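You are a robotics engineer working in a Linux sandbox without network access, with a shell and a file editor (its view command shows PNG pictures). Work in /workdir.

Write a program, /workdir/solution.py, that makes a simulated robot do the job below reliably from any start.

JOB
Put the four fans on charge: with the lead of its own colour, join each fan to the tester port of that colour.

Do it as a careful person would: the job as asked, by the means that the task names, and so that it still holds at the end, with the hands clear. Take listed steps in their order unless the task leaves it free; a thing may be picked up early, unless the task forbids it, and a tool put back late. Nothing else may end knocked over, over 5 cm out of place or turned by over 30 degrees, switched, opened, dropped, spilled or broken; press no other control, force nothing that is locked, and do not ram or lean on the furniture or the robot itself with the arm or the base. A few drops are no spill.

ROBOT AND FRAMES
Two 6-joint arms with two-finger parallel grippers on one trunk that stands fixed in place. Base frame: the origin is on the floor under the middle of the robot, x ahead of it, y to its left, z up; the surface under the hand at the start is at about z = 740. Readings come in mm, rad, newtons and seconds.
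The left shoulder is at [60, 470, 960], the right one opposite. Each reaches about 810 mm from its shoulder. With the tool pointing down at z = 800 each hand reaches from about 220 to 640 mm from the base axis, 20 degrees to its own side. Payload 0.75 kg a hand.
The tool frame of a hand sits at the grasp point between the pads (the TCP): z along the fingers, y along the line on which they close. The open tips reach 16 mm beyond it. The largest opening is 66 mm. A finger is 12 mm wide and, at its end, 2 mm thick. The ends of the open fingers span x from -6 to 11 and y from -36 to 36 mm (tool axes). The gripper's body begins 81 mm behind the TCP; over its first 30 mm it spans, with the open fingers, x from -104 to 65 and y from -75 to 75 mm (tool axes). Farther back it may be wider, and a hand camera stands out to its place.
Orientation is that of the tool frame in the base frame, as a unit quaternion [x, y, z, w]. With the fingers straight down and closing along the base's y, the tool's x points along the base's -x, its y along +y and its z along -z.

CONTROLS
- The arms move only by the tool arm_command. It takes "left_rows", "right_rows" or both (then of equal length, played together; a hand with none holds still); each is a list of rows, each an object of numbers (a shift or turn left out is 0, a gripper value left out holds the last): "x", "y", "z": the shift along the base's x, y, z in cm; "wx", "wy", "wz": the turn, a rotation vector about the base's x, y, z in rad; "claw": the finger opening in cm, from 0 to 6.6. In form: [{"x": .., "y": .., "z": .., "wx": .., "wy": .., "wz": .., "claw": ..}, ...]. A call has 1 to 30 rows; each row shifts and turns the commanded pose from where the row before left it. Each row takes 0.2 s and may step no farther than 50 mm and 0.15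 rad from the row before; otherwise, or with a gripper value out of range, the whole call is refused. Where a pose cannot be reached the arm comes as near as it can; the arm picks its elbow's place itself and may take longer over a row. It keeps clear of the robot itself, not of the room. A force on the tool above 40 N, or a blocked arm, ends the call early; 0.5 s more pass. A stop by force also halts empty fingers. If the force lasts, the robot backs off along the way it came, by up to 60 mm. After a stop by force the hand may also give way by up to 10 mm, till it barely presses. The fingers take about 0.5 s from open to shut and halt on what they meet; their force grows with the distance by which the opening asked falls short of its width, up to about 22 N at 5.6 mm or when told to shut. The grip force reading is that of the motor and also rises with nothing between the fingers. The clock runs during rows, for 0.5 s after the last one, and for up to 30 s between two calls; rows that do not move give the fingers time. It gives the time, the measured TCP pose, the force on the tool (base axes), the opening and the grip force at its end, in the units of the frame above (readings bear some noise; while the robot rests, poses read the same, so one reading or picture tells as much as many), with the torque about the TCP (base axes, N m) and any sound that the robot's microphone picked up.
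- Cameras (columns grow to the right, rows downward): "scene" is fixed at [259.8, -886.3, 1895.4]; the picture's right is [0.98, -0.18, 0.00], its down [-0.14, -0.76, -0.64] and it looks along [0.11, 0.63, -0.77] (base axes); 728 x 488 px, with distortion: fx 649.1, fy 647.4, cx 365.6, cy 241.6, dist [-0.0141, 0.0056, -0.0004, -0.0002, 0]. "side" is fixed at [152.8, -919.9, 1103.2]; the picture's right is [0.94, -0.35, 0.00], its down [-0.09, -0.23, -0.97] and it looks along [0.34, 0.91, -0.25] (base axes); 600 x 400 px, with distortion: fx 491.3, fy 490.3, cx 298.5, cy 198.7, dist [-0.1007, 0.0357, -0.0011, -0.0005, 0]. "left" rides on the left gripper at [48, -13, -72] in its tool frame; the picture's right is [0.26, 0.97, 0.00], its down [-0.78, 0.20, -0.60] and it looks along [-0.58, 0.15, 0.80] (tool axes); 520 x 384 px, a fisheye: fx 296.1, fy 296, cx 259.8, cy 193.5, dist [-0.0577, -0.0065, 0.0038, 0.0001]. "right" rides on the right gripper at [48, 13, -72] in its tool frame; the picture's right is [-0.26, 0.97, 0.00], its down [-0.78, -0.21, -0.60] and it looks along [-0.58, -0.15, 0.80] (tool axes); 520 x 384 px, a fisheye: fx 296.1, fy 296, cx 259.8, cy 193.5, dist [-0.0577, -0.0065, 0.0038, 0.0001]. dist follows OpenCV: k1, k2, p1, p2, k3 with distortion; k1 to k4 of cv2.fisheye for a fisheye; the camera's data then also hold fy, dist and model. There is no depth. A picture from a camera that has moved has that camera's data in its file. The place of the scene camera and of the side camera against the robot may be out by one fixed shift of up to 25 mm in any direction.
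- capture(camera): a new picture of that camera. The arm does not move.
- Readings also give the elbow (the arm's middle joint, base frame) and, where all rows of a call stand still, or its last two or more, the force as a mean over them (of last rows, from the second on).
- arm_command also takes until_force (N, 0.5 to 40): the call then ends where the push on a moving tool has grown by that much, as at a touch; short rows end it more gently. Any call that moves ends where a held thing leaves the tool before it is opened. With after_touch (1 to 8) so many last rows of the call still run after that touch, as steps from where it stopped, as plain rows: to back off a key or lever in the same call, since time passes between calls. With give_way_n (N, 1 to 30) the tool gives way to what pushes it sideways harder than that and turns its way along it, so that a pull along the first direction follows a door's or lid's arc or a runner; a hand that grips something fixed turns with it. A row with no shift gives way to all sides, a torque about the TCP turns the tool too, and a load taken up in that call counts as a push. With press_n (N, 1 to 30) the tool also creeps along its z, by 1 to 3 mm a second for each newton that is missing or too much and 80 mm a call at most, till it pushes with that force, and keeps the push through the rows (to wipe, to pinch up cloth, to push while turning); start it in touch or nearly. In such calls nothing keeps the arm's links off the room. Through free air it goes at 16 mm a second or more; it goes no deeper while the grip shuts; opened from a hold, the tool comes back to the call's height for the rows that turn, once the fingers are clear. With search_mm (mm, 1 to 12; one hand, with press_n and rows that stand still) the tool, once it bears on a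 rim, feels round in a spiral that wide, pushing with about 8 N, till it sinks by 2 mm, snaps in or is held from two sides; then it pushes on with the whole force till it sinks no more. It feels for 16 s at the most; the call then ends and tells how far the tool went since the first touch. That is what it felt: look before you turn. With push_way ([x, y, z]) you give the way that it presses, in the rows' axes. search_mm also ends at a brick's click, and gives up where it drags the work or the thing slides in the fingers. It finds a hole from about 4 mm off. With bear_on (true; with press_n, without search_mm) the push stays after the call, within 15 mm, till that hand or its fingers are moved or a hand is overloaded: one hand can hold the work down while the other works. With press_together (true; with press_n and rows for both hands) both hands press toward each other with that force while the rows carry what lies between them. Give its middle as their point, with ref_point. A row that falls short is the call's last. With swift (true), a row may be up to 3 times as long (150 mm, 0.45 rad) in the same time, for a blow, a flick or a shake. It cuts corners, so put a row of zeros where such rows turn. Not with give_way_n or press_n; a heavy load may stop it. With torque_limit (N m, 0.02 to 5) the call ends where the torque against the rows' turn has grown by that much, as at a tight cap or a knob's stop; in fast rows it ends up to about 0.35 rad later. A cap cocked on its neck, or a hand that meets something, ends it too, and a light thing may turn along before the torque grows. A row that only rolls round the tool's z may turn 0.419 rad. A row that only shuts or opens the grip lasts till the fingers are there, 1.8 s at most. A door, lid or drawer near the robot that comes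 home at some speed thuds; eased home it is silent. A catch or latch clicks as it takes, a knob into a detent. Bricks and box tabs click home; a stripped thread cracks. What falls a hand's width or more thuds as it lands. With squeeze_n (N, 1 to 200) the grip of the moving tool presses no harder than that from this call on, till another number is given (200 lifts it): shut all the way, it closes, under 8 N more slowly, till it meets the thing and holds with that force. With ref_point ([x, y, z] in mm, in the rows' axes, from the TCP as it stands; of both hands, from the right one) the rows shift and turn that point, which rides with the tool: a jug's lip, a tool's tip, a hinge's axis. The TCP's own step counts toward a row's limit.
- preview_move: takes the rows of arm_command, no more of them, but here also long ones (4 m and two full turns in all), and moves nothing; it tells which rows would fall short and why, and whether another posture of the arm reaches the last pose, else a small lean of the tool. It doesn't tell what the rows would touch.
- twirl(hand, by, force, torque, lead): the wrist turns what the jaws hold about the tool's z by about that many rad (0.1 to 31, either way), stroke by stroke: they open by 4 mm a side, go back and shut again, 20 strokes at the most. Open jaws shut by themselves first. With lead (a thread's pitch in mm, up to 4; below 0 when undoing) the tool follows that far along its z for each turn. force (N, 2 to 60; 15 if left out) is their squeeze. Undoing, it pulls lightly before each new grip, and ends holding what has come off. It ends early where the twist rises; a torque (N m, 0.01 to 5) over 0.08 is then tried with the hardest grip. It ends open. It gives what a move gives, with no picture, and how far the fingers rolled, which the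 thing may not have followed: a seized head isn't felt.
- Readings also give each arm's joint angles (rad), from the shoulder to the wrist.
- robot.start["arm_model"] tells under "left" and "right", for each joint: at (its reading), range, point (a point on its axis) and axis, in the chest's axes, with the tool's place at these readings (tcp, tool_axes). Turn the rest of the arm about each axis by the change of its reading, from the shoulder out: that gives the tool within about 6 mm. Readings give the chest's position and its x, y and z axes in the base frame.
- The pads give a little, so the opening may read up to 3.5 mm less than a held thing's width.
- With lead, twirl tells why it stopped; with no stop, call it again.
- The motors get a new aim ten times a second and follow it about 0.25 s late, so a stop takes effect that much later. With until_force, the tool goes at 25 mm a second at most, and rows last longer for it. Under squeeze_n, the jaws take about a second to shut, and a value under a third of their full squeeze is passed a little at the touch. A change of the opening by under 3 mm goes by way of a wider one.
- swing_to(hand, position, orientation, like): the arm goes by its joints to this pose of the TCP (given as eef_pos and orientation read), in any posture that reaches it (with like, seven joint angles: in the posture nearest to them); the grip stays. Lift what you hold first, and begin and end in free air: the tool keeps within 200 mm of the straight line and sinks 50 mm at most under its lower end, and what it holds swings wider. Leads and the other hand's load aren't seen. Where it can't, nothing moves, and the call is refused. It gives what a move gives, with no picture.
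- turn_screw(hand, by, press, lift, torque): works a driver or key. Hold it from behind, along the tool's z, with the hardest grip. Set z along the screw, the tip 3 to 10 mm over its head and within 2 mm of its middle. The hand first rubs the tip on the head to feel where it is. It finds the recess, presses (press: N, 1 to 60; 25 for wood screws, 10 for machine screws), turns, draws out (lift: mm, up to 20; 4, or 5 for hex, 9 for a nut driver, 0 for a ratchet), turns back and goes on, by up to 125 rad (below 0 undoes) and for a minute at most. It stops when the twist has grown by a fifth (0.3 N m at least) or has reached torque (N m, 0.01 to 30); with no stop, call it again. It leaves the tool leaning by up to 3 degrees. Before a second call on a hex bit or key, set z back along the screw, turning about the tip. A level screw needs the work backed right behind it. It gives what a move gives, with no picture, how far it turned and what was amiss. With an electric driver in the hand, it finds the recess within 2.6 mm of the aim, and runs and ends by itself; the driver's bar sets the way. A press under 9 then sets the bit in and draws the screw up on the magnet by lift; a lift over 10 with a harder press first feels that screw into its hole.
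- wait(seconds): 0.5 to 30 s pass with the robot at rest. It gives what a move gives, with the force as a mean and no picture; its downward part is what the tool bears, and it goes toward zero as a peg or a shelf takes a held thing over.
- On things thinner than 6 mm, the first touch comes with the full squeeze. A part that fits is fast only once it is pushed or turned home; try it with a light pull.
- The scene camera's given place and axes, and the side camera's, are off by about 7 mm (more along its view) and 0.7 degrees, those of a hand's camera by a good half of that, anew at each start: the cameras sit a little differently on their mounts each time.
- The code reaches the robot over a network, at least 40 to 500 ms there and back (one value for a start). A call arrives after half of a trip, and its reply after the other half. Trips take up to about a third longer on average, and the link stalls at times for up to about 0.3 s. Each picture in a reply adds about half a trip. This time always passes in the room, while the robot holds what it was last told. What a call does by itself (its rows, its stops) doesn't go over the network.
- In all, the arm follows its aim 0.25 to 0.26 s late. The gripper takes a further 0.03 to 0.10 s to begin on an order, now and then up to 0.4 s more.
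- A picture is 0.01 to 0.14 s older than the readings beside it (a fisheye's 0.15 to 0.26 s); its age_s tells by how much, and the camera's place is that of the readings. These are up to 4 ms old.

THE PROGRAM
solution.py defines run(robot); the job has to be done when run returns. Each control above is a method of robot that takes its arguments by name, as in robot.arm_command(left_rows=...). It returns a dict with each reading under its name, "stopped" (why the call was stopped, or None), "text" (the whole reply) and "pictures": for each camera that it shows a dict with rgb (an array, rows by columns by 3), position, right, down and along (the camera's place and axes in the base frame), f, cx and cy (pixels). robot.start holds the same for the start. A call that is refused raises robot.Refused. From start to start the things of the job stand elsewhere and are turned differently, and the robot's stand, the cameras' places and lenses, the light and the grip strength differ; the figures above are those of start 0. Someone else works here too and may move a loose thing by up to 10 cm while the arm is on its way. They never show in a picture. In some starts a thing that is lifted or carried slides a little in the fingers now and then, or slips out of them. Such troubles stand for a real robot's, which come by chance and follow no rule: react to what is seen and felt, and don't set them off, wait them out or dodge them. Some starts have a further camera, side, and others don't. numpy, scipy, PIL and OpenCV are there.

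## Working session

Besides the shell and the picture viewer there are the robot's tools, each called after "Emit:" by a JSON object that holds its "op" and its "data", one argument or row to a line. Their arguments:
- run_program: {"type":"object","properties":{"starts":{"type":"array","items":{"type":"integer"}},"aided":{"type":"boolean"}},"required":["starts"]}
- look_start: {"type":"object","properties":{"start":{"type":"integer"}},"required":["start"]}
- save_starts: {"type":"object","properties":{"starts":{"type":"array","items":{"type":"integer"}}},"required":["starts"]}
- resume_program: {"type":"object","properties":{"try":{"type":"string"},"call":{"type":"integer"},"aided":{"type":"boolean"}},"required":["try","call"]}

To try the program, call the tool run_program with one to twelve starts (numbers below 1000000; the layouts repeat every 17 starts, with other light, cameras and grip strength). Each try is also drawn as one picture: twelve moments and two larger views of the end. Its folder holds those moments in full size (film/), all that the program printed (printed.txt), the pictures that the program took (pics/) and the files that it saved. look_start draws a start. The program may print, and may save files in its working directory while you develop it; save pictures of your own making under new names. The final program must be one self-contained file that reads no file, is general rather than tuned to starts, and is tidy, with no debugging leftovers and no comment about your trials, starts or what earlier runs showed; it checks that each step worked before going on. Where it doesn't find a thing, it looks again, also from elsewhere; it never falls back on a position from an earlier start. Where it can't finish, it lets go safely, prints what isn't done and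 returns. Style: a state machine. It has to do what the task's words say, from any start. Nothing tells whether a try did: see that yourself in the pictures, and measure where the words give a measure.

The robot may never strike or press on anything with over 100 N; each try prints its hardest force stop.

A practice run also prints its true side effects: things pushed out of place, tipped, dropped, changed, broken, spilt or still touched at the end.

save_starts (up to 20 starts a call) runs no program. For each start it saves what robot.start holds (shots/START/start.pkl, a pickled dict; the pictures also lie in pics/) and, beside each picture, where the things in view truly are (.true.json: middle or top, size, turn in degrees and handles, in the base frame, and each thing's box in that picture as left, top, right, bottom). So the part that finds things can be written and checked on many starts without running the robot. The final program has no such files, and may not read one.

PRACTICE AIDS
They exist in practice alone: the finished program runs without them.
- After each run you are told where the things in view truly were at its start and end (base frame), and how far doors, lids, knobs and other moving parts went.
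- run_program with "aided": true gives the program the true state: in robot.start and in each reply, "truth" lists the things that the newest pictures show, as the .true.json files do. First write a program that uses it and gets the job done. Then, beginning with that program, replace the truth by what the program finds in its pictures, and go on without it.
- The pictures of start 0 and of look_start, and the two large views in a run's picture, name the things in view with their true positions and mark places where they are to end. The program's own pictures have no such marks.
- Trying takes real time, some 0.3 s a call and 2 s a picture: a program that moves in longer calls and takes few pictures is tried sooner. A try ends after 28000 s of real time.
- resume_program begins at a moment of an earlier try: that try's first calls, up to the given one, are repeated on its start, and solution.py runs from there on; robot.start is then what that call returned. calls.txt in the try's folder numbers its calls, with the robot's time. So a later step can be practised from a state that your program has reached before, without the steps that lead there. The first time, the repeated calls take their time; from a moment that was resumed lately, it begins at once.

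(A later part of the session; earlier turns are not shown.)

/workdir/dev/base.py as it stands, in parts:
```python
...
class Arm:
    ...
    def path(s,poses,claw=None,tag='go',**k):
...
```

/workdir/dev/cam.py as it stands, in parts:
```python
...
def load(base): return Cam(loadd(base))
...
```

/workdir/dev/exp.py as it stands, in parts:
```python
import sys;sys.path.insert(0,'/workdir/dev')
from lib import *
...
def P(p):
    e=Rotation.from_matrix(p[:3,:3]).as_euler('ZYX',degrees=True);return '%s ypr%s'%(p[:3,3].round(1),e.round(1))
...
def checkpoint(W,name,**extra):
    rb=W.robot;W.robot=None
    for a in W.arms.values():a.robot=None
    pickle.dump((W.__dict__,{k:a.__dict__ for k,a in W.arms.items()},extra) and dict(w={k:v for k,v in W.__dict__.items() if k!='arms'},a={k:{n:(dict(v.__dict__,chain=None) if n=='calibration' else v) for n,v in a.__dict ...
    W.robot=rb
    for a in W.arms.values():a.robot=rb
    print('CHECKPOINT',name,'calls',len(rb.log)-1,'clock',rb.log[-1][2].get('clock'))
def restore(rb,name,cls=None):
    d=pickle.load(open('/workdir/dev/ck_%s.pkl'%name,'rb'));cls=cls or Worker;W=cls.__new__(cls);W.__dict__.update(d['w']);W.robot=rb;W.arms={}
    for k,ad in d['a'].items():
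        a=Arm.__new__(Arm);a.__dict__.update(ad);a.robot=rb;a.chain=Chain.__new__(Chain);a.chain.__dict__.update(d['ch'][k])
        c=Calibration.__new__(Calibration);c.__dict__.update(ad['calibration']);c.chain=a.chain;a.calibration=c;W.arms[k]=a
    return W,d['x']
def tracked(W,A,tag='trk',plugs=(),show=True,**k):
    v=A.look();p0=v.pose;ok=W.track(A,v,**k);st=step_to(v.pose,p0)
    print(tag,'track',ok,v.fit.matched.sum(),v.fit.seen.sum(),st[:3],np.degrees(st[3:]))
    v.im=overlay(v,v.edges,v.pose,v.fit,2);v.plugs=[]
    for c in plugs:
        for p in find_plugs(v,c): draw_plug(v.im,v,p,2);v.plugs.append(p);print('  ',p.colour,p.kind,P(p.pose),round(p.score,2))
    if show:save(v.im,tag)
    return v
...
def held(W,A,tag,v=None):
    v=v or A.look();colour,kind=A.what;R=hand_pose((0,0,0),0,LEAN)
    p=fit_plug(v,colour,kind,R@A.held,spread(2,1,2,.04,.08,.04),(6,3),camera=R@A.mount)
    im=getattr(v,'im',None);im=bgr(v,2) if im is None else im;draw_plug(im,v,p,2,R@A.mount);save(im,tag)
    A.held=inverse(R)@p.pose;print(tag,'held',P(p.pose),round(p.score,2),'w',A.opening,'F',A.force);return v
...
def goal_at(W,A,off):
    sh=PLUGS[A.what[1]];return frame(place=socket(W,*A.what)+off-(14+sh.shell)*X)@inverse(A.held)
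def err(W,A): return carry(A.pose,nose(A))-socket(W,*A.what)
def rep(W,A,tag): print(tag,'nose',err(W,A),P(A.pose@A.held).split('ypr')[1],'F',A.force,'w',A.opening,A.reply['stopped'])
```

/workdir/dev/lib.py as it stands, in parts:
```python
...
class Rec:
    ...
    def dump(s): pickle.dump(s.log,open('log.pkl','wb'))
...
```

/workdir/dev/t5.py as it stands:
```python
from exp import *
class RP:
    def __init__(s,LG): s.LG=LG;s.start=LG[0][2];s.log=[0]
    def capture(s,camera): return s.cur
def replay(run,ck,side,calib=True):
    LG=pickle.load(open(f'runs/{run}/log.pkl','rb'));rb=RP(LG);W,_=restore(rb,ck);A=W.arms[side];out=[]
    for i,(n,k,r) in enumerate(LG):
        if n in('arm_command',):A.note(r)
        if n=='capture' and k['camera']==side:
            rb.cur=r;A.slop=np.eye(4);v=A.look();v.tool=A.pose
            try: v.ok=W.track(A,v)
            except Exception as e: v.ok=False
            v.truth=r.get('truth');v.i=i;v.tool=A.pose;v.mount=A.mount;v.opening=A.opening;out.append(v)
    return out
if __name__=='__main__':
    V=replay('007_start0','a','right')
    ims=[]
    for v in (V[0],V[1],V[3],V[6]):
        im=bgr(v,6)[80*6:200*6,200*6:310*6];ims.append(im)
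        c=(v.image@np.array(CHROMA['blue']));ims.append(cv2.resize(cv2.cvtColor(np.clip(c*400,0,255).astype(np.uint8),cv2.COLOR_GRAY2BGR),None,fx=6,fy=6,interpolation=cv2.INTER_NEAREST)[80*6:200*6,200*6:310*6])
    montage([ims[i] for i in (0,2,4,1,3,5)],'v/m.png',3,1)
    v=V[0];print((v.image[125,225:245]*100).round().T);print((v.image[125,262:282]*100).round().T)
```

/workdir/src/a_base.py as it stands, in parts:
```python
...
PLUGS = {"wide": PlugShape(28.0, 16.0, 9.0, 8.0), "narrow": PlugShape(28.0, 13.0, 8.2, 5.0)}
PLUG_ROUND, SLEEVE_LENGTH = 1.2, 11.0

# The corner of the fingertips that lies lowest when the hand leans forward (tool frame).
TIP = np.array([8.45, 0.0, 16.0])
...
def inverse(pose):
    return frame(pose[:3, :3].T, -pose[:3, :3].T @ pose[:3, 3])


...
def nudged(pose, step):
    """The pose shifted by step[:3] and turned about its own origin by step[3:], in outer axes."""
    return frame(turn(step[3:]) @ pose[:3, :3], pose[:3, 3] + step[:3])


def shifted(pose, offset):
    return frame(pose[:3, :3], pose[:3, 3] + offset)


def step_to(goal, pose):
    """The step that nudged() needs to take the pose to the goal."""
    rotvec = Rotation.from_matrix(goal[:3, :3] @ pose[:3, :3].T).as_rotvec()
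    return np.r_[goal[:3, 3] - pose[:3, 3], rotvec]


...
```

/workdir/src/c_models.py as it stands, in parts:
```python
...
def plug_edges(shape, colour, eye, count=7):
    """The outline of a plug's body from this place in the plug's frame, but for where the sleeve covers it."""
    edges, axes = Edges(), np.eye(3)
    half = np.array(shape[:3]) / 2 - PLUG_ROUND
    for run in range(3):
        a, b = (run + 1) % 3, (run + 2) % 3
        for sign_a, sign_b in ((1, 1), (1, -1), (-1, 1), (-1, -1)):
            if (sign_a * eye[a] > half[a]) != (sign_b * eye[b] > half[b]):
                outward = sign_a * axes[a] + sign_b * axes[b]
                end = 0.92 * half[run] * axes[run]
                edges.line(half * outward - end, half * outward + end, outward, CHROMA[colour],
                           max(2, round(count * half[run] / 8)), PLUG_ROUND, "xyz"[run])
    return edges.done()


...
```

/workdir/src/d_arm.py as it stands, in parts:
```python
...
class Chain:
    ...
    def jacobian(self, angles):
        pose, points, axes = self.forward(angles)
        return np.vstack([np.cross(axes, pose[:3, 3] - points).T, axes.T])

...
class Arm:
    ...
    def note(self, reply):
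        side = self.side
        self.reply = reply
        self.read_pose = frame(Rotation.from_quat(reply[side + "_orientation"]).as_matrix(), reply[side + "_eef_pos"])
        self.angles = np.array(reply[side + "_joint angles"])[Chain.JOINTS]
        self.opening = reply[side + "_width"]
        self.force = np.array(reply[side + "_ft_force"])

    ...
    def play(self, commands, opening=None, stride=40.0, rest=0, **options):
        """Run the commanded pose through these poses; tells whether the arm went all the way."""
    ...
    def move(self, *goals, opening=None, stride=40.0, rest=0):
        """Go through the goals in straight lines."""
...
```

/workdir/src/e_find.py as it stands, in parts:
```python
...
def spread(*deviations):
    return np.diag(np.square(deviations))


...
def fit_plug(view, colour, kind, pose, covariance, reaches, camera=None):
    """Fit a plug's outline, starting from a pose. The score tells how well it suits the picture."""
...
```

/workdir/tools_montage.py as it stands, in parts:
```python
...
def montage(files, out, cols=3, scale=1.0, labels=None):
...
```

```bash
cd /workdir && python3 - <<'E'
s=open('src/c_models.py').read()
s=s.replace('''    half = np.array(shape[:3]) / 2 - PLUG_ROUND
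    for run''','''    half = np.array(shape[:3]) / 2 - PLUG_ROUND
    facing = half + GLANCING * np.linalg.norm(eye)
    for run''').replace("(sign_a * eye[a] > half[a]) != (sign_b * eye[b] > half[b])","(sign_a * eye[a] > facing[a]) != (sign_b * eye[b] > facing[b])")
open('src/c_models.py','w').write(s)
s=open('src/a_base.py').read()
s=s.replace("PLUG_ROUND, SLEEVE_LENGTH = 1.2, 11.0\n","PLUG_ROUND, SLEEVE_LENGTH = 1.2, 11.0\nGLANCING = 0.13  # A glossy face seen at a flatter angle than this mirrors what lies behind it.\n")
open('src/a_base.py','w').write(s)
s=open('dev/exp.py').read()
s=s.replace('''    p=fit_plug(v,colour,kind,R@A.held,spread(2,1,2,.04,.08,.04),(6,3),camera=R@A.mount)
''','''    p0=R@A.held;p0[2,3]=PLUGS[kind].height/2+.2
    p=fit_plug(v,colour,kind,p0,spread(2,1,.02,.02,.08,.03),(6,3),camera=R@A.mount)
    q=fit_plug(v,colour,kind,p.pose,spread(2,1,2,.02,.08,.03),(3,),camera=R@A.mount);print('   free',P(q.pose),round(q.score,2))
''')
s+='''def tr(rb,name):
    return [(x['centre'],x['yaw'],x['tilt']) for x in rb.log[-1][2].get('truth',[]) if x['name']==name]
def step(A,d):
    R=(A.read_pose@inverse(A.pose))[:3,:3];return A.play([shifted(A.command,R@np.array(d,float))])
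'''
open('dev/exp.py','w').write(s)
E
cat > solution.py <<'E'
import sys;sys.path.insert(0,'/workdir/dev')
from exp import *
def run(robot):
  rb=Rec(robot)
  try:
    W,_=restore(rb,'b');A=W.arms['right']
    for k,off in enumerate([(0,0),(0,0),(0,0)]):
        print('--- try',k,off)
        A.move(goal_at(W,A,(-22,0,0)),goal_at(W,A,(-12,*off)),rest=1);held(W,A,'at12',tracked(W,A,show=False));rep(W,A,'at12');print(tr(rb,'blue wide plug'))
        for x in (-7,-3.5,-1):
            step(A,np.r_[x,off]-err(W,A));rep(W,A,'to%g'%x)
        for i in range(3):
            step(A,(2,0,0));rep(W,A,'push')
        if err(W,A)[0]>2:
            for i in range(8):
                step(A,(3,0,0));rep(W,A,'seat')
            held(W,A,'in',tracked(W,A,show=False));rep(W,A,'in');print(tr(rb,'blue wide plug'));print(A.reply['text'][-300:])
            checkpoint(W,'c')
            for i in range(14):
                step(A,(-3,0,0));rep(W,A,'pull')
            break
        held(W,A,'miss',tracked(W,A,show=False));rep(W,A,'miss');print(tr(rb,'blue wide plug'))
  finally: rb.dump()
E
```

```text
(no output)
```

Emit:
{"op": "resume_program", "data": {
  "try": "007_start0",
  "call": 64,
  "aided": true
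}}

```text
start 0: the program ran to its end; ended at 87 s after 27 calls; force stops 0; side effects: ct lead blue usb is still touched; picture: runs/009_start0/film.png
truly, at the start (base frame, mm): purple lead middle [317.0, 387.0, 742.0]; purple wide plug middle [434.0, 418.0, 744.0], turned -86.0 degrees; purple narrow plug middle [436.0, 370.0, 744.0], turned -86.0 degrees; green lead middle [428.0, 239.0, 742.0]; green wide plug middle [514.0, 325.0, 744.0], turned -56.0 degrees; green narrow plug middle [540.0, 285.0, 744.0], turned -56.0 degrees; yellow lead middle [291.0, -243.0, 742.0]; yellow wide plug middle [370.0, -151.0, 744.0], turned -52.0 degrees; yellow narrow plug middle [399.0, -190.0, 744.0], turned -52.0 degrees; blue lead middle [513.0, -358.0, 742.0]; blue wide plug middle [629.0, -392.0, 744.0], turned -118.0 degrees; blue narrow plug middle [606.0, -434.0, 744.0], turned -118.0 degrees; hand fan middle [555.0, 159.0, 898.0], turned -90.0 degrees; hand fan middle [555.0, 53.0, 898.0], turned -90.0 degrees; hand fan middle [555.0, -159.0, 898.0], turned -90.0 degrees; hand fan middle [555.0, -53.0, 898.0], turned -90.0 degrees
truly, at the end (base frame, mm): purple lead middle [317.0, 387.0, 742.0]; purple wide plug middle [434.0, 418.0, 744.0], turned -86.0 degrees; purple narrow plug middle [436.0, 370.0, 744.0], turned -86.0 degrees; green lead middle [428.0, 239.0, 742.0]; green wide plug middle [514.0, 325.0, 744.0], turned -56.0 degrees; green narrow plug middle [540.0, 285.0, 744.0], turned -56.0 degrees; yellow lead middle [291.0, -243.0, 742.0]; yellow wide plug middle [370.0, -151.0, 744.0], turned -52.0 degrees; yellow narrow plug middle [399.0, -190.0, 744.0], turned -52.0 degrees; blue lead middle [351.0, -163.0, 748.0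]; blue wide plug middle [439.0, -39.0, 771.0], turned -89.0 degrees; blue narrow plug middle [453.0, -308.0, 744.0], turned -134.0 degrees; hand fan middle [555.0, -53.0, 898.0], turned -90.0 degrees; hand fan middle [555.0, 53.0, 898.0], turned -90.0 degrees; hand fan middle [555.0, -159.0, 898.0], turned -90.0 degrees; hand fan middle [555.0, 159.0, 898.0], turned -90.0 degrees
15.1 None
trk track True 78 92 [ 0.42 -0.75 -0.03] [-0.1  -0.01 -0.03]
   free [-5.1  0.2  4.9] ypr[-1.7  0.4 -0.9] 0.66
miss held [-4.9  0.1  4.7] ypr[-1.4  0.1 -0.7] 0.62 w 15.1 F [-8.1 -8.   2.5]
miss nose [ 0.45  0.82 -0.11] [ 0.4  1.4 -0.2] F [-8.1 -8.   2.5] w 15.1 None
[([440.0, -41.0, 771.0], -89.0, 89)]
--- try 1 (0, 0)
trk track True 69 77 [-0.17  0.19 -0.25] [ 0.02  0.06 -0.01]
   free [-3.9  0.1  4. ] ypr[-0.6 -0.9 -0.6] 0.68
at12 held [-4.9  0.3  4.7] ypr[-0.5  0.  -0.5] 0.63 w 15.1 F [ 0.2  0.9 -0.2]
at12 nose [-16.73  -0.51  -4.8 ] [ 0.8  0.3 -0.3] F [ 0.2  0.9 -0.2] w 15.1 None
[([423.0, -43.0, 766.0], -90.0, 91)]
to-7 nose [-6.53  1.24  3.13] [ 1.   0.2 -0.1] F [-3.3 -4.3  0.1] w 15.1 None
to-3.5 nose [-1.94  1.01  4.16] [ 0.8 -0.1  0.1] F [-4.9 -5.6  1.9] w 15.1 None
to-1 nose [-1.29  0.66  0.32] [1.1 0.  0.2] F [-4.3 -3.9  2.5] w 15.0 None
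push nose [-0.25  1.15  0.47] [ 1.  -0.1  0.2] F [-6.6 -6.4  2.6] w 15.0 None
push nose [0.56 1.75 0.44] [0.8 0.  0.2] F [-10.2  -9.8   6.4] w 15.0 None
push nose [1.05 1.87 0.08] [0.9 0.2 0.2] F [-14.3 -12.7   9.4] w 15.1 None
trk track True 85 101 [ 0.1  -0.24  0.48] [ 0.04 -0.01 -0.04]
   free [-5.7  0.3  5.4] ypr[-1.5  2.9 -0.9] 0.62
miss held [-4.7  0.1  4.7] ypr[-1.2  2.1 -0.6] 0.62 w 15.1 F [-14.3 -12.7   9.4]
miss nose [ 1.41  1.15 -0.21] [0.2 2.3 0.1] F [-14.3 -12.7   9.4] w 15.1 None
[([441.0, -41.0, 771.0], -90.0, 89)]
--- try 2 (0, 0)
trk track True 76 84 [ 0.    0.31 -0.5 ] [-0.03  0.06  0.02]
   free [-4.2  0.   4.3] ypr[-1.1  1.6 -0.6] 0.65
at12 held [-4.7  0.2  4.7] ypr[-1.   2.  -0.6] 0.64 w 15.0 F [1.5 2.7 0.1]
at12 nose [-11.83  -0.17  -2.88] [ 0.2 -0.  -0.1] F [1.5 2.7 0.1] w 15.0 None
[([428.0, -43.0, 768.0], -90.0, 91)]
to-7 nose [-8.27 -1.58 -1.13] [ 0.3 -0.  -0.3] F [-3.7 -5.  -0.4] w 15.0 None
to-3.5 nose [-2.08  3.78  7.28] [ 0.3 -0.5  0.3] F [-3.1 -6.   1.2] w 15.0 None
to-1 nose [-1.    3.54  5.69] [-0.1 -0.5  0.6] F [-4.1 -2.5  4. ] w 15.0 None
push nose [-0.91  3.58  4.38] [ 0.  -0.5  0.6] F [-6.  -1.7  3.2] w 15.0 None
push nose [-1.16  3.01  0.77] [ 0.5 -0.3  0.1] F [-8.6 -5.4  2.8] w 15.0 None
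push nose [-1.05  3.11  0.38] [ 0.6 -0.3  0.1] F [-8.3 -5.   2.2] w 15.0 None
trk track True 91 111 [ 0.44 -0.27  0.41] [-0.03 -0.01  0.04]
   free [-5.   0.   4.9] ypr[-1.9  1.8 -0.9] 0.62
miss held [-4.8  0.   4.7] ypr[-1.5  1.6 -0.7] 0.62 w 15.0 F [-8.3 -5.   2.2]
miss nose [-0.64  2.5   0.95] [ 0.1 -0.7 -0.1] F [-8.3 -5.   2.2] w 15.0 None
[([439.0, -39.0, 771.0], -89.0, 91)]
```

```bash
cd /workdir && cat > solution.py <<'E'
import sys;sys.path.insert(0,'/workdir/dev')
from exp import *
def run(robot):
  rb=Rec(robot)
  try:
    W,_=restore(rb,'b');A=W.arms['right']
    A.move(goal_at(W,A,(-40,0,0)),rest=1)
    p0=A.read_pose;q0=A.angles
    def go(tag,rows,**k):
        A.note(rb.arm_command(right_rows=rows,**k));s=step_to(A.read_pose,p0);print(tag,s[:3].round(1),(s[3:]*1e3).round(),((A.angles-q0)*1e3).round(),A.force,A.reply['clock'])
    for i in range(3):go('zero',[{'x':0}])
    for i in range(2):go('zero10',[{'x':0}]*10)
    for i in range(6):go('tiny',[{'x':0.001*(-1)**i}])
    for i in range(6):go('bf1',[{'x':-1.5},{'x':1.5}])
    for i in range(6):go('bfslow',[{'x':-1.5}]+[{'x':.15}]*10)
    for i in range(6):go('bfrest',[{'x':-1.5},{'x':1.5}]+[{'x':0}]*5)
    for i in range(16):go('fwd',[{'x':.1}])
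  finally: rb.dump()
E
```

```text
(no output)
```

Emit:
{"op": "resume_program", "data": {
  "try": "007_start0",
  "call": 64
}}

```text
start 0: the program ran to its end; ended at 129 s after 46 calls; force stops 0; side effects: ct lead blue usb is still touched; picture: runs/010_start0/film.png
truly, at the start (base frame, mm): purple lead middle [317.0, 387.0, 742.0]; purple wide plug middle [434.0, 418.0, 744.0], turned -86.0 degrees; purple narrow plug middle [436.0, 370.0, 744.0], turned -86.0 degrees; green lead middle [428.0, 239.0, 742.0]; green wide plug middle [514.0, 325.0, 744.0], turned -56.0 degrees; green narrow plug middle [540.0, 285.0, 744.0], turned -56.0 degrees; yellow lead middle [291.0, -243.0, 742.0]; yellow wide plug middle [370.0, -151.0, 744.0], turned -52.0 degrees; yellow narrow plug middle [399.0, -190.0, 744.0], turned -52.0 degrees; blue lead middle [513.0, -358.0, 742.0]; blue wide plug middle [629.0, -392.0, 744.0], turned -118.0 degrees; blue narrow plug middle [606.0, -434.0, 744.0], turned -118.0 degrees; hand fan middle [555.0, 159.0, 898.0], turned -90.0 degrees; hand fan middle [555.0, 53.0, 898.0], turned -90.0 degrees; hand fan middle [555.0, -159.0, 898.0], turned -90.0 degrees; hand fan middle [555.0, -53.0, 898.0], turned -90.0 degrees
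truly, at the end (base frame, mm): purple lead middle [317.0, 387.0, 742.0]; purple wide plug middle [434.0, 418.0, 744.0], turned -86.0 degrees; purple narrow plug middle [436.0, 370.0, 744.0], turned -86.0 degrees; green lead middle [428.0, 239.0, 742.0]; green wide plug middle [514.0, 325.0, 744.0], turned -56.0 degrees; green narrow plug middle [540.0, 285.0, 744.0], turned -56.0 degrees; yellow lead middle [291.0, -243.0, 742.0]; yellow wide plug middle [370.0, -151.0, 744.0], turned -52.0 degrees; yellow narrow plug middle [399.0, -190.0, 744.0], turned -52.0 degrees; blue lead middle [341.0, -163.0, 754.0]; blue wide plug middle [413.0, -35.0, 792.0], turned -89.0 degrees; blue narrow plug middle [451.0, -305.0, 744.0], turned -133.0 degrees; hand fan middle [555.0, -53.0, 898.0], turned -90.0 degrees; hand fan middle [555.0, 53.0, 898.0], turned -90.0 degrees; hand fan middle [555.0, -159.0, 898.0], turned -90.0 degrees; hand fan middle [555.0, 159.0, 898.0], turned -90.0 degrees
[ 14. -26.  21.  -8.   2.  15.] [-1.3 -3.5 -0.2] 92.9
bfslow [-4.2  1.   9.2] [  6. -10.   2.] [ 11. -27.  21.  -8.   2.  12.] [-1.6 -2.8 -1.8] 95.8
bfslow [-4.1  1.9 10.3] [ 10. -12.   3.] [ 12. -27.  19. -10.   2.  15.] [-2.3 -3.2 -0.5] 98.5
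bfslow [-3.4  1.7 10.8] [ 10. -12.   3.] [ 11. -29.  17.  -8.   2.  12.] [-3.2 -3.4 -0.7] 101.3
bfslow [-4.3  2.4 11. ] [ 12. -14.   3.] [ 12. -29.  19. -10.   2.  17.] [-2.4 -3.5  0. ] 104.2
bfrest [-3.7  2.2 11.4] [ 10. -14.   1.] [ 11. -29.  17. -10.   2.  15.] [-2.4 -3.7 -0.4] 106.1
bfrest [-4.2  2.  11.1] [ 10. -14.   1.] [ 12. -29.  19. -10.   2.  15.] [-2.2 -3.3 -0.1] 108.3
bfrest [-4.3  4.7 12.8] [ 16. -14.   4.] [ 14. -29.  12.  -8.   4.  14.] [-1.9 -4.  -0.4] 110.3
bfrest [-3.3  1.7 11.3] [  8. -12.   0.] [ 11. -29.  17.  -8.   4.  14.] [-1.3 -3.2 -1. ] 112.3
bfrest [-4.  -0.1 10. ] [  6. -12.   2.] [ 11. -29.  24. -12.   4.  17.] [-1.5 -3.5 -0.3] 114.3
bfrest [-4.7  2.5 11.3] [ 10. -13.   1.] [ 14. -31.  19. -10.   4.  17.] [-2.6 -3.2 -1. ] 116.3
fwd [-2.7  3.7 13.3] [ 16. -14.   2.] [ 11. -31.  12.  -8.   4.  12.] [-3.4 -4.6 -0.1] 117.1
fwd [-1.7  3.3 13.5] [ 16. -14.   2.] [  9. -31.  10.  -7.   4.  10.] [-2.5 -4.3  0.5] 117.9
fwd [-0.7  4.3 14.9] [ 18. -16.   5.] [  7. -29.   7.  -5.   4.   5.] [-2.9 -4.1 -0.1] 118.7
fwd [ 0.4  3.6 14.6] [ 17. -16.   0.] [  5. -29.   5.  -5.   4.   3.] [-1.6 -2.2  0. ] 119.5
fwd [ 1.3  3.5 15.1] [ 16. -16.   2.] [  4. -29.   3.  -3.   4.   0.] [-2.9 -4.3 -0.2] 120.3
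fwd [ 2.4  3.6 15.8] [ 18. -16.   3.] [  2. -29.   0.  -3.   4.  -2.] [-2.7 -4.   0.5] 121.1
fwd [ 3.7  4.1 16.8] [ 20. -16.   3.] [  0. -29.  -4.  -1.   4.  -7.] [-1.2 -4.1 -0.2] 121.9
fwd [ 4.7  3.8 16.9] [ 20. -16.   3.] [ -2. -29.  -4.   0.   4.  -9.] [-3.  -4.2  1.4] 122.7
fwd [ 5.8  3.1 17. ] [ 20. -18.   1.] [ -3. -29.  -6.   0.   4. -11.] [-2.8 -3.5 -0.2] 123.5
fwd [ 6.1  3.2 17. ] [ 20. -18.   1.] [ -5. -29.  -6.   0.   4. -11.] [-3.6 -4.5  1.2] 124.3
fwd [ 6.7  3.9 18. ] [ 20. -18.   1.] [ -5. -29.  -9.   2.   4. -14.] [-2.7 -4.2  1.1] 125.1
fwd [ 7.8  4.4 18.9] [ 24. -18.   4.] [ -7. -27. -14.   4.   4. -18.] [-2.7 -5.   0.1] 125.9
fwd [ 9.6  5.7 19.7] [ 28. -20.   3.] [ -8. -26. -21.   5.   5. -21.] [-3.6 -5.   1.6] 126.7
fwd [10.6  5.7 19.9] [ 28. -20.   3.] [-10. -26. -23.   7.   5. -27.] [-2.9 -4.8  0.3] 127.5
fwd [11.7  4.9 20. ] [ 26. -20.   3.] [-14. -24. -25.   7.   5. -28.] [-2.8 -5.   0.5] 128.3
fwd [13.4  5.8 20.6] [ 28. -20.   3.] [-15. -22. -34.  11.   7. -35.] [-3.6 -5.   1.4] 129.1
```

```bash
cd /workdir && cat runs/010_start0/printed.txt | head -28
```

```text
zero [ 0.  -0.5 -0.1] [-1. -4. -4.] [ 2. -1.  3. -7.  0.  8.] [ 3.2  4.8 -1.9] 69.6
zero [ 0.2 -0.6  0.1] [-1. -4. -2.] [ 2. -1.  3. -7.  0.  8.] [ 2.8  4.7 -2. ] 70.4
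zero [ 0.1 -0.6  0.2] [-1. -4. -2.] [ 2. -1.  5. -7.  0.  8.] [ 3.6  4.6 -1.7] 71.2
zero10 [-0.2 -0.7  0.6] [-1. -4. -2.] [ 2. -3.  5. -7.  0.  8.] [ 2.2  3.8 -3.5] 73.8
zero10 [-0.4 -0.5  0.9] [-1. -4. -2.] [ 4. -5.  7. -8.  0.  8.] [ 2.5  3.7 -2.2] 76.4
tiny [-0.5 -0.5  1.1] [-1. -4. -2.] [ 4. -5.  7. -8.  0.  8.] [ 2.1  3.6 -2.3] 77.2
tiny [-0.5 -0.5  1.2] [ 0. -4.  0.] [ 4. -7.  7. -8.  0.  8.] [ 1.7  3.5 -1.8] 78.0
tiny [-0.6 -0.5  1.4] [ 0. -4.  0.] [ 4. -7.  8. -8.  0.  8.] [ 2.1  3.8 -2.3] 79.0
tiny [-0.8 -0.3  1.6] [ 0. -4.  0.] [ 4. -7.  8. -8.  0.  8.] [ 1.6  2.4 -1.8] 79.8
tiny [-0.8 -0.3  1.8] [ 0. -4.  0.] [ 4. -7.  8. -8.  0.  8.] [ 2.2  2.6 -2.4] 80.6
tiny [-0.8 -0.2  1.9] [ 0. -4.  0.] [ 4. -7.  8. -8.  0.  8.] [ 2.1  3.2 -2. ] 81.4
bf1 [-5.3 -2.1  1.8] [-4. -2.  1.] [  9. -17.  26. -12.   0.  15.] [-1.1 -1.2 -1.6] 82.4
bf1 [-3.9 -1.8  3.4] [-2. -4.  1.] [  9. -17.  22. -10.   0.  14.] [-0.3 -1.5 -2. ] 83.4
bf1 [-6.1 -2.4  3.4] [-5. -2.  3.] [ 11. -22.  31. -12.   0.  17.] [-0.9 -2.  -1.8] 84.4
bf1 [-6.2 -1.8  4.6] [-4. -4.  1.] [ 12. -24.  31. -12.   0.  17.] [-0.6 -2.3 -0.3] 85.4
bf1 [-5.3  0.9  7.1] [ 3. -8.  3.] [ 12. -24.  21. -10.   0.  14.] [-1.4 -2.7 -1.1] 86.3
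bf1 [-3.2  1.3  8.8] [  8. -12.   2.] [  9. -24.  17. -10.   0.  14.] [-1.6 -2.9 -0.6] 87.3
bfslow [-3.7  1.5  9. ] [  7. -10.   4.] [ 11. -26.  17.  -8.   2.  12.] [-2.  -2.4 -1.3] 90.1
bfslow [-5.5  1.7  8.5] [  5. -10.   4.] [ 14. -26.  21.  -8.   2.  15.] [-1.3 -3.5 -0.2] 92.9
bfslow [-4.2  1.   9.2] [  6. -10.   2.] [ 11. -27.  21.  -8.   2.  12.] [-1.6 -2.8 -1.8] 95.8
bfslow [-4.1  1.9 10.3] [ 10. -12.   3.] [ 12. -27.  19. -10.   2.  15.] [-2.3 -3.2 -0.5] 98.5
bfslow [-3.4  1.7 10.8] [ 10. -12.   3.] [ 11. -29.  17.  -8.   2.  12.] [-3.2 -3.4 -0.7] 101.3
bfslow [-4.3  2.4 11. ] [ 12. -14.   3.] [ 12. -29.  19. -10.   2.  17.] [-2.4 -3.5  0. ] 104.2
bfrest [-3.7  2.2 11.4] [ 10. -14.   1.] [ 11. -29.  17. -10.   2.  15.] [-2.4 -3.7 -0.4] 106.1
bfrest [-4.2  2.  11.1] [ 10. -14.   1.] [ 12. -29.  19. -10.   2.  15.] [-2.2 -3.3 -0.1] 108.3
bfrest [-4.3  4.7 12.8] [ 16. -14.   4.] [ 14. -29.  12.  -8.   4.  14.] [-1.9 -4.  -0.4] 110.3
bfrest [-3.3  1.7 11.3] [  8. -12.   0.] [ 11. -29.  17.  -8.   4.  14.] [-1.3 -3.2 -1. ] 112.3
bfrest [-4.  -0.1 10. ] [  6. -12.   2.] [ 11. -29.  24. -12.   4.  17.] [-1.5 -3.5 -0.3] 114.3
```

```bash
cd /workdir && head -14 runs/009_start0/printed.txt; python3 - <<'E'
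import sys;sys.path.insert(0,'dev')
from exp import *
import glob
ims=[cv2.resize(cv2.imread(f)[200:520,400:700],None,fx=2,fy=2) for f in sorted(glob.glob('runs/009_start0/dbg/*.png'))]
ims=[np.clip(i*1.8,0,255).astype(np.uint8) for i in ims]
montage(ims,'v/m.png',3,1)
E
```

```text
--- try 0 (0, 0)
trk track True 87 91 [-0.15  1.15  0.75] [ 0.18 -0.11  0.12]
   free [-4.3  0.1  4.3] ypr[-1.1 -0.2 -0.7] 0.69
at12 held [-4.9  0.3  4.7] ypr[-1.   0.3 -0.6] 0.68 w 15.1 F [-3.8 -4.3  1.8]
at12 nose [-14.03   1.28   0.33] [ 0.6  1.4 -0.1] F [-3.8 -4.3  1.8] w 15.1 None
[([427.0, -42.0, 771.0], -90.0, 90)]
to-7 nose [-7.35  0.87  0.66] [ 0.6  1.5 -0. ] F [-3.8 -4.4  1.2] w 15.1 None
to-3.5 nose [-4.22  0.3  -0.1 ] [ 0.6  1.5 -0. ] F [-4.3 -5.5  2. ] w 15.1 None
to-1 nose [-1.37  1.7   0.05] [0.9 1.5 0.1] F [-4.4 -6.1  2.4] w 15.1 None
push nose [-1.15  1.67 -0.05] [0.8 1.5 0. ] F [-4.8 -4.7  0.5] w 15.1 None
push nose [-0.34  2.   -0.18] [0.7 1.6 0. ] F [-6.7 -7.7  3. ] w 15.1 None
push nose [-0.01  2.02 -0.18] [0.8 1.6 0. ] F [-8.1 -8.   2.5] w 15.1 None
trk track True 78 92 [ 0.42 -0.75 -0.03] [-0.1  -0.01 -0.03]
   free [-5.1  0.2  4.9] ypr[-1.7  0.4 -0.9] 0.66
```

View /workdir/v/m.png

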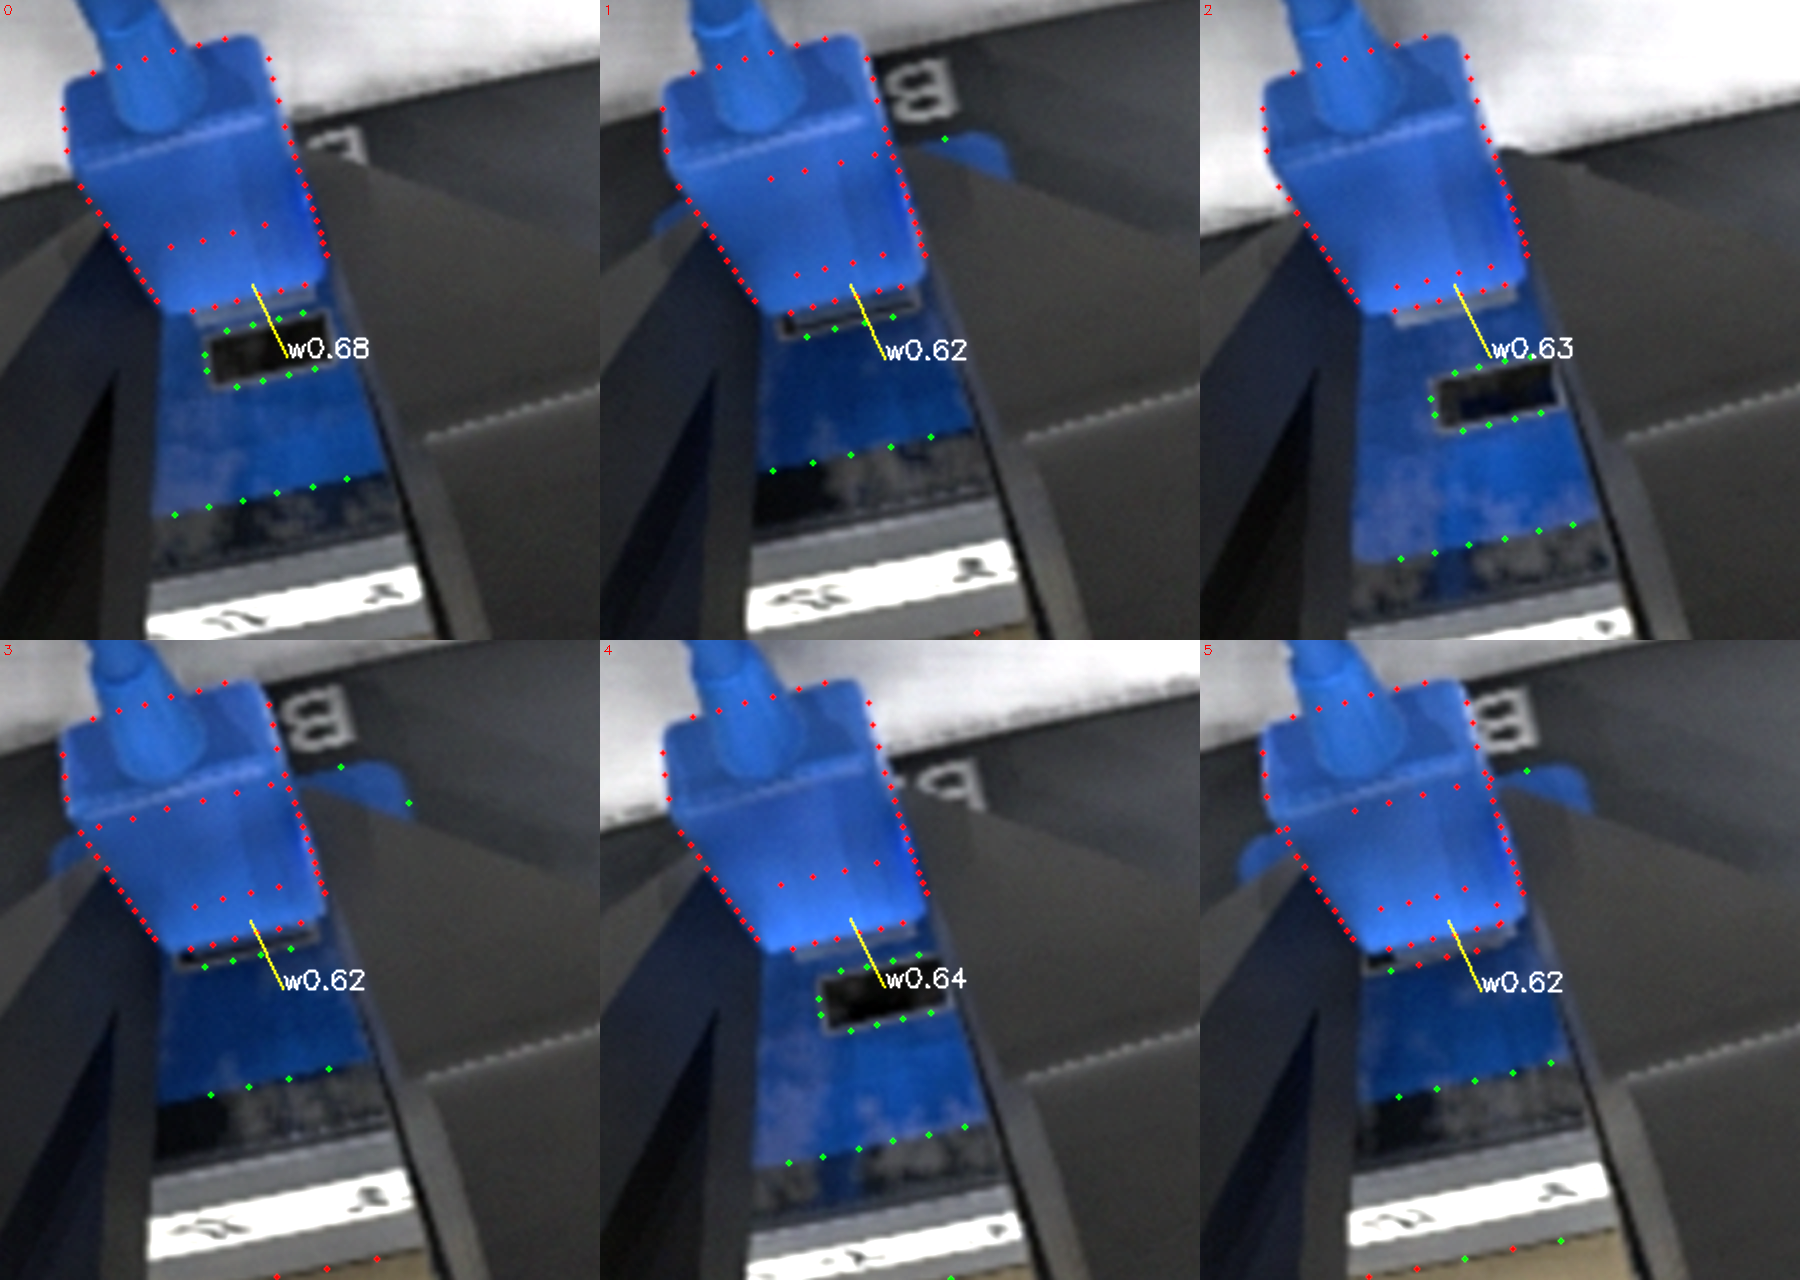

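```bash
cd /workdir && cat > dev/t6.py <<'E'
from exp import *
from t5 import RP
def series(run,ck,side):
    LG=pickle.load(open(f'runs/{run}/log.pkl','rb'));rb=RP(LG);W,_=restore(rb,ck);A=W.arms[side];cmd=A.command;out=[]
    for n,k,r in LG:
        if n=='arm_command' and side+'_rows' in k:
            for row in k[side+'_rows']: cmd=nudged(cmd,np.array([row.get(a,0)*(10 if i<3 else 1) for i,a in enumerate(('x','y','z','wx','wy','wz'))]))
            A.note(r);q=A.chain.inverse(A.read_pose,A.angles);q=(q+A.angles)/2;qc=A.chain.inverse(cmd,q);J=A.chain.jacobian(q)
            tau=-(J[:3].T@A.force/1000+J[3:].T@np.array(r[side+'_wrist_torque']))
            out.append((q,qc-q,tau))
    return [np.array(a) for a in zip(*out)]
if __name__=='__main__':
  for run in('009_start0','010_start0'):
    q,s,t=series(run,'b','right')
    for j in range(6):
        a=np.polyfit(s[:,j],t[:,j],1);print(run,j,'k %.1f  zero %.1f mrad  res %.2f Nm  range'%(a[0],-a[1]/a[0]*1e3,np.std(t[:,j]-np.polyval(a,s[:,j]))),(np.array([s[:,j].min(),s[:,j].max()])*1e3).round(),t[:,j].min().round(2),t[:,j].max().round(2))
    if run=='009_start0':
        for a,b in zip(s,t):print((a*1e3).round(),b)
E
python3 dev/t6.py
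```

```text
009_start0 0 k 119.2  zero -1.3 mrad  res 0.40 Nm  range [-14.   3.] -1.75 0.92
009_start0 1 k 60.0  zero 16.2 mrad  res 0.73 Nm  range [ 7. 23.] -1.22 2.15
009_start0 2 k 72.6  zero -14.1 mrad  res 0.93 Nm  range [-48. -22.] -3.29 1.04
009_start0 3 k 15.4  zero 29.3 mrad  res 0.21 Nm  range [-1. 18.] -0.74 0.16
009_start0 4 k 22.4  zero 69.0 mrad  res 0.65 Nm  range [ 7. 27.] -2.74 0.5
009_start0 5 k 1.1  zero -13.3 mrad  res 0.03 Nm  range [-17.   1.] -0.07 0.04
[  3.  14. -37.  12.  24.  -7.] [ 0.04 -0.03 -1.45 -0.22 -0.98  0.01]
[  3.  15. -35.   8.  24.  -4.] [ 0.04 -0.34 -1.6  -0.22 -0.96  0.04]
[  1.  15. -36.   7.  23.  -6.] [ 0.32 -0.13 -1.79 -0.24 -1.22  0.  ]
[  0.  14. -33.   6.  24.  -3.] [ 0.44  0.11 -1.74 -0.16 -1.2   0.04]
[ -3.  17. -39.   7.  24.  -7.] [-0.23 -0.83 -2.03 -0.37 -1.03  0.02]
[ -4.  17. -39.   5.  23.  -8.] [ 0.14 -0.   -2.42 -0.35 -1.6   0.  ]
[ -7.  21. -45.   6.  24. -10.] [-0.34 -0.49 -2.95 -0.56 -1.74  0.  ]
[ -3.  10. -41.   9.  20. -12.] [-0.21 -0.02  0.18 -0.01  0.1   0.  ]
[ -2.  18. -45.   9.  24.  -8.] [ 0.18 -0.8  -1.72 -0.25 -0.84  0.03]
[ -3.  22. -38.   6.  17.  -6.] [ 0.1  -0.23 -1.94 -0.32 -1.25  0.01]
[ -2.  21. -35.   2.  15.   1.] [-0.26  0.32 -1.25 -0.23 -0.97  0.03]
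[ -5.  22. -37.   6.  16.  -6.] [-0.24 -0.17 -2.31 -0.42 -1.51  0.  ]
[ -7.  21. -36.   2.  13.  -6.] [-0.48  1.26 -2.64 -0.5  -2.08 -0.02]
[ -8.  23. -39.  -1.  13.  -5.] [-1.06  2.15 -3.29 -0.68 -2.74 -0.03]
[  0.   7. -36.  12.  23. -13.] [-0.37  0.56  1.04  0.16  0.5   0.01]
[ -1.  10. -48.  18.  27. -17.] [ 0.27 -1.22 -2.15 -0.38 -0.92  0.02]
[ -2.  18. -40.  16.  24. -16.] [ 0.92 -0.35 -1.78 -0.15 -1.1   0.02]
[ -6.  20. -22.   4.   7.  -9.] [-0.6   1.41 -0.34 -0.21 -0.71 -0.07]
[ -9.  22. -30.   7.  11. -16.] [-1.75  0.88 -0.72 -0.49 -0.57 -0.05]
[-12.  18. -35.   8.  14. -11.] [-1.51 -0.11 -2.34 -0.69 -1.29  0.02]
[-14.  20. -41.  11.  15. -15.] [-1.53 -0.39 -2.38 -0.74 -1.22  0.01]
010_start0 0 k -59.1  zero 2.6 mrad  res 0.22 Nm  range [-4. 10.] -0.73 0.9
010_start0 1 k -1.2  zero -545.2 mrad  res 0.39 Nm  range [-29.  17.] -1.43 0.05
010_start0 2 k 130.9  zero -25.4 mrad  res 0.62 Nm  range [-46. -17.] -1.95 1.67
010_start0 3 k -38.7  zero 9.7 mrad  res 0.11 Nm  range [ 5. 17.] -0.38 0.22
010_start0 4 k 256.7  zero 21.3 mrad  res 0.56 Nm  range [16. 22.] -0.99 1.23
010_start0 5 k -3.1  zero -11.2 mrad  res 0.02 Nm  range [-19.  -1.] -0.05 0.06
```

```bash
cd /workdir && cat > solution.py <<'E'
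import sys;sys.path.insert(0,'/workdir/dev')
from exp import *
def run(robot):
  rb=Rec(robot)
  try:
    W,_=restore(rb,'b');A=W.arms['right']
    A.move(goal_at(W,A,(-30,0,0)),goal_at(W,A,(-10,0,0)),rest=1);held(W,A,'at12',tracked(W,A,show=False));rep(W,A,'at12')
    for i in range(30):
        e=err(W,A)
        if e[0]>-3.2 and np.abs(e[1:]).max()<.35:break
        step(A,np.r_[np.clip(-2.6-e[0],-1,1.5),np.clip(-.7*e[1:],-1,1)]);rep(W,A,'al')
    held(W,A,'near',tracked(W,A,show=False));rep(W,A,'near')
    for i in range(22):
        e=err(W,A)
        step(A,np.r_[1,np.clip(-.7*e[1:],-1,1)]);rep(W,A,'push')
        if abs(A.force[0])>22:break
    held(W,A,'in',tracked(W,A,show=False));rep(W,A,'in');print(tr(rb,'blue wide plug'));print(A.reply['text'][-300:])
    checkpoint(W,'c')
  finally: rb.dump()
E
```

```text
(no output)
```

Emit:
{"op": "resume_program", "data": {
  "try": "007_start0",
  "call": 64,
  "aided": true
}}

```text
start 0: the program ran to its end; ended at 103 s after 46 calls; force stops 0; side effects: ct lead blue usb is still touched; picture: runs/011_start0/film.png
truly, at the start (base frame, mm): purple lead middle [317.0, 387.0, 742.0]; purple wide plug middle [434.0, 418.0, 744.0], turned -86.0 degrees; purple narrow plug middle [436.0, 370.0, 744.0], turned -86.0 degrees; green lead middle [428.0, 239.0, 742.0]; green wide plug middle [514.0, 325.0, 744.0], turned -56.0 degrees; green narrow plug middle [540.0, 285.0, 744.0], turned -56.0 degrees; yellow lead middle [291.0, -243.0, 742.0]; yellow wide plug middle [370.0, -151.0, 744.0], turned -52.0 degrees; yellow narrow plug middle [399.0, -190.0, 744.0], turned -52.0 degrees; blue lead middle [513.0, -358.0, 742.0]; blue wide plug middle [629.0, -392.0, 744.0], turned -118.0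 degrees; blue narrow plug middle [606.0, -434.0, 744.0], turned -118.0 degrees; hand fan middle [555.0, 159.0, 898.0], turned -90.0 degrees; hand fan middle [555.0, 53.0, 898.0], turned -90.0 degrees; hand fan middle [555.0, -159.0, 898.0], turned -90.0 degrees; hand fan middle [555.0, -53.0, 898.0], turned -90.0 degrees
truly, at the end (base frame, mm): purple lead middle [317.0, 387.0, 742.0]; purple wide plug middle [434.0, 418.0, 744.0], turned -86.0 degrees; purple narrow plug middle [436.0, 370.0, 744.0], turned -86.0 degrees; green lead middle [428.0, 239.0, 742.0]; green wide plug middle [514.0, 325.0, 744.0], turned -56.0 degrees; green narrow plug middle [540.0, 285.0, 744.0], turned -56.0 degrees; yellow lead middle [291.0, -243.0, 742.0]; yellow wide plug middle [370.0, -151.0, 744.0], turned -52.0 degrees; yellow narrow plug middle [399.0, -190.0, 744.0], turned -52.0 degrees; blue lead middle [353.0, -166.0, 749.0]; blue wide plug middle [443.0, -42.0, 771.0], turned -88.0 degrees; blue narrow plug middle [454.0, -309.0, 744.0], turned -133.0 degrees; hand fan middle [555.0, -53.0, 898.0], turned -90.0 degrees; hand fan middle [555.0, 53.0, 898.0], turned -90.0 degrees; hand fan middle [555.0, -159.0, 898.0], turned -90.0 degrees; hand fan middle [555.0, 159.0, 898.0], turned -90.0 degrees
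 -0.6] 0.69 w 15.0 F [-2.4 -2.7  0.6]
near nose [-2.01 -0.21  0.4 ] [ 0.7  0.6 -0.4] F [-2.4 -2.7  0.6] w 15.0 None
push nose [-1.72 -0.33  0.42] [ 0.7  0.6 -0.3] F [-1.8 -2.8  0.4] w 15.0 None
push nose [-1.73 -0.31  0.29] [ 0.8  0.7 -0.3] F [-3.2 -4.4 -1.6] w 15.0 None
push nose [-0.91 -0.02  0.1 ] [ 0.8  0.7 -0.3] F [-4.7 -6.3 -0.2] w 15.0 None
push nose [-0.51  0.27  0.1 ] [ 0.8  0.7 -0.3] F [-5.9 -6.5 -0.9] w 15.0 None
push nose [-0.08  0.86  0.06] [ 0.8  0.8 -0.3] F [-6.3 -7.7 -0.2] w 15.0 None
push nose [0.02 0.94 0.06] [ 0.7  0.8 -0.3] F [-6.1 -5.7 -1.5] w 15.0 None
push nose [ 0.21  0.99 -0.07] [ 0.9  0.9 -0.3] F [-6.3 -5.1 -0.6] w 15.0 None
push nose [ 0.71  0.78 -0.27] [ 0.9  0.9 -0.3] F [-5.8 -3.6 -0.7] w 15.0 None
push nose [ 0.91  0.64 -0.27] [ 0.9  0.9 -0.4] F [-7.5 -3.3  1.5] w 15.0 None
push nose [ 1.11  0.73 -0.26] [ 1.1  0.9 -0.4] F [-7.8 -4.6  1.3] w 15.0 None
push nose [ 1.21  0.71 -0.09] [ 1.1  1.  -0.4] F [-10.7  -5.7   2.1] w 15.0 None
push nose [ 1.42  0.67 -0.08] [ 1.   1.  -0.4] F [-9.9 -6.9  1.6] w 15.0 None
push nose [ 1.74  0.61 -0.08] [ 1.1  1.  -0.4] F [-8.2 -4.   1.6] w 15.0 None
push nose [ 2.23  0.4  -0.17] [ 1.2  1.  -0.4] F [-10.4  -7.    2. ] w 15.0 None
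push nose [ 2.42  0.41 -0.2 ] [ 1.2  1.1 -0.3] F [-11.3  -6.6   2.5] w 15.0 None
push nose [ 2.62  0.4  -0.19] [ 1.2  1.1 -0.3] F [-11.6  -5.1   2.2] w 15.0 None
push nose [ 2.64  0.43 -0.3 ] [ 1.3  1.1 -0.3] F [-12.5  -6.8   2. ] w 15.0 None
push nose [ 2.96  0.45 -0.28] [ 1.4  1.1 -0.4] F [-12.9  -3.9   2.2] w 15.0 None
push nose [ 3.13  0.41 -0.32] [ 1.3  1.2 -0.5] F [-14.3  -5.7   3.4] w 15.0 None
push nose [ 3.45  0.54 -0.32] [ 1.4  1.2 -0.4] F [-14.4  -6.2   3.6] w 15.0 None
push nose [ 3.61  0.55 -0.34] [ 1.6  1.3 -0.4] F [-14.8  -6.8   4.6] w 15.0 None
push nose [ 3.91  0.5  -0.36] [ 1.5  1.4 -0.4] F [-16.5  -9.3   2.3] w 15.0 None
trk track True 81 100 [-0.18 -0.23  0.29] [-0.02 -0.05 -0.01]
   free [-4.9 -0.1  4.7] ypr[-1.1 -0.7 -0.6] 0.66
in held [-4.9 -0.   4.7] ypr[-1.  -0.7 -0.6] 0.66 w 15.0 F [-16.5  -9.3   2.3]
in nose [ 3.78  0.07 -0.04] [ 1.4  1.5 -0.4] F [-16.5  -9.3   2.3] w 15.0 None
[([443.0, -42.0, 771.0], -88.0, 89)]
ger_force: 22.0
right_joint angles: [0.953, 0.826, 0.0, 1.306, -0.562, 0.794, 1.267]
right_elbow: [210.2, -256.4, 1119.0]
right joints allow a turn about the tool's z of: [1.745, -4.189]
chest position: [-0.2, -0.0, 959.9]
chest axes: [[1.0, 0.0, 0.0003], [0.0, 1.0, 0.0001], [-0.0003, -0.0001, 1.0]]
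CHECKPOINT c calls 46 clock None
```

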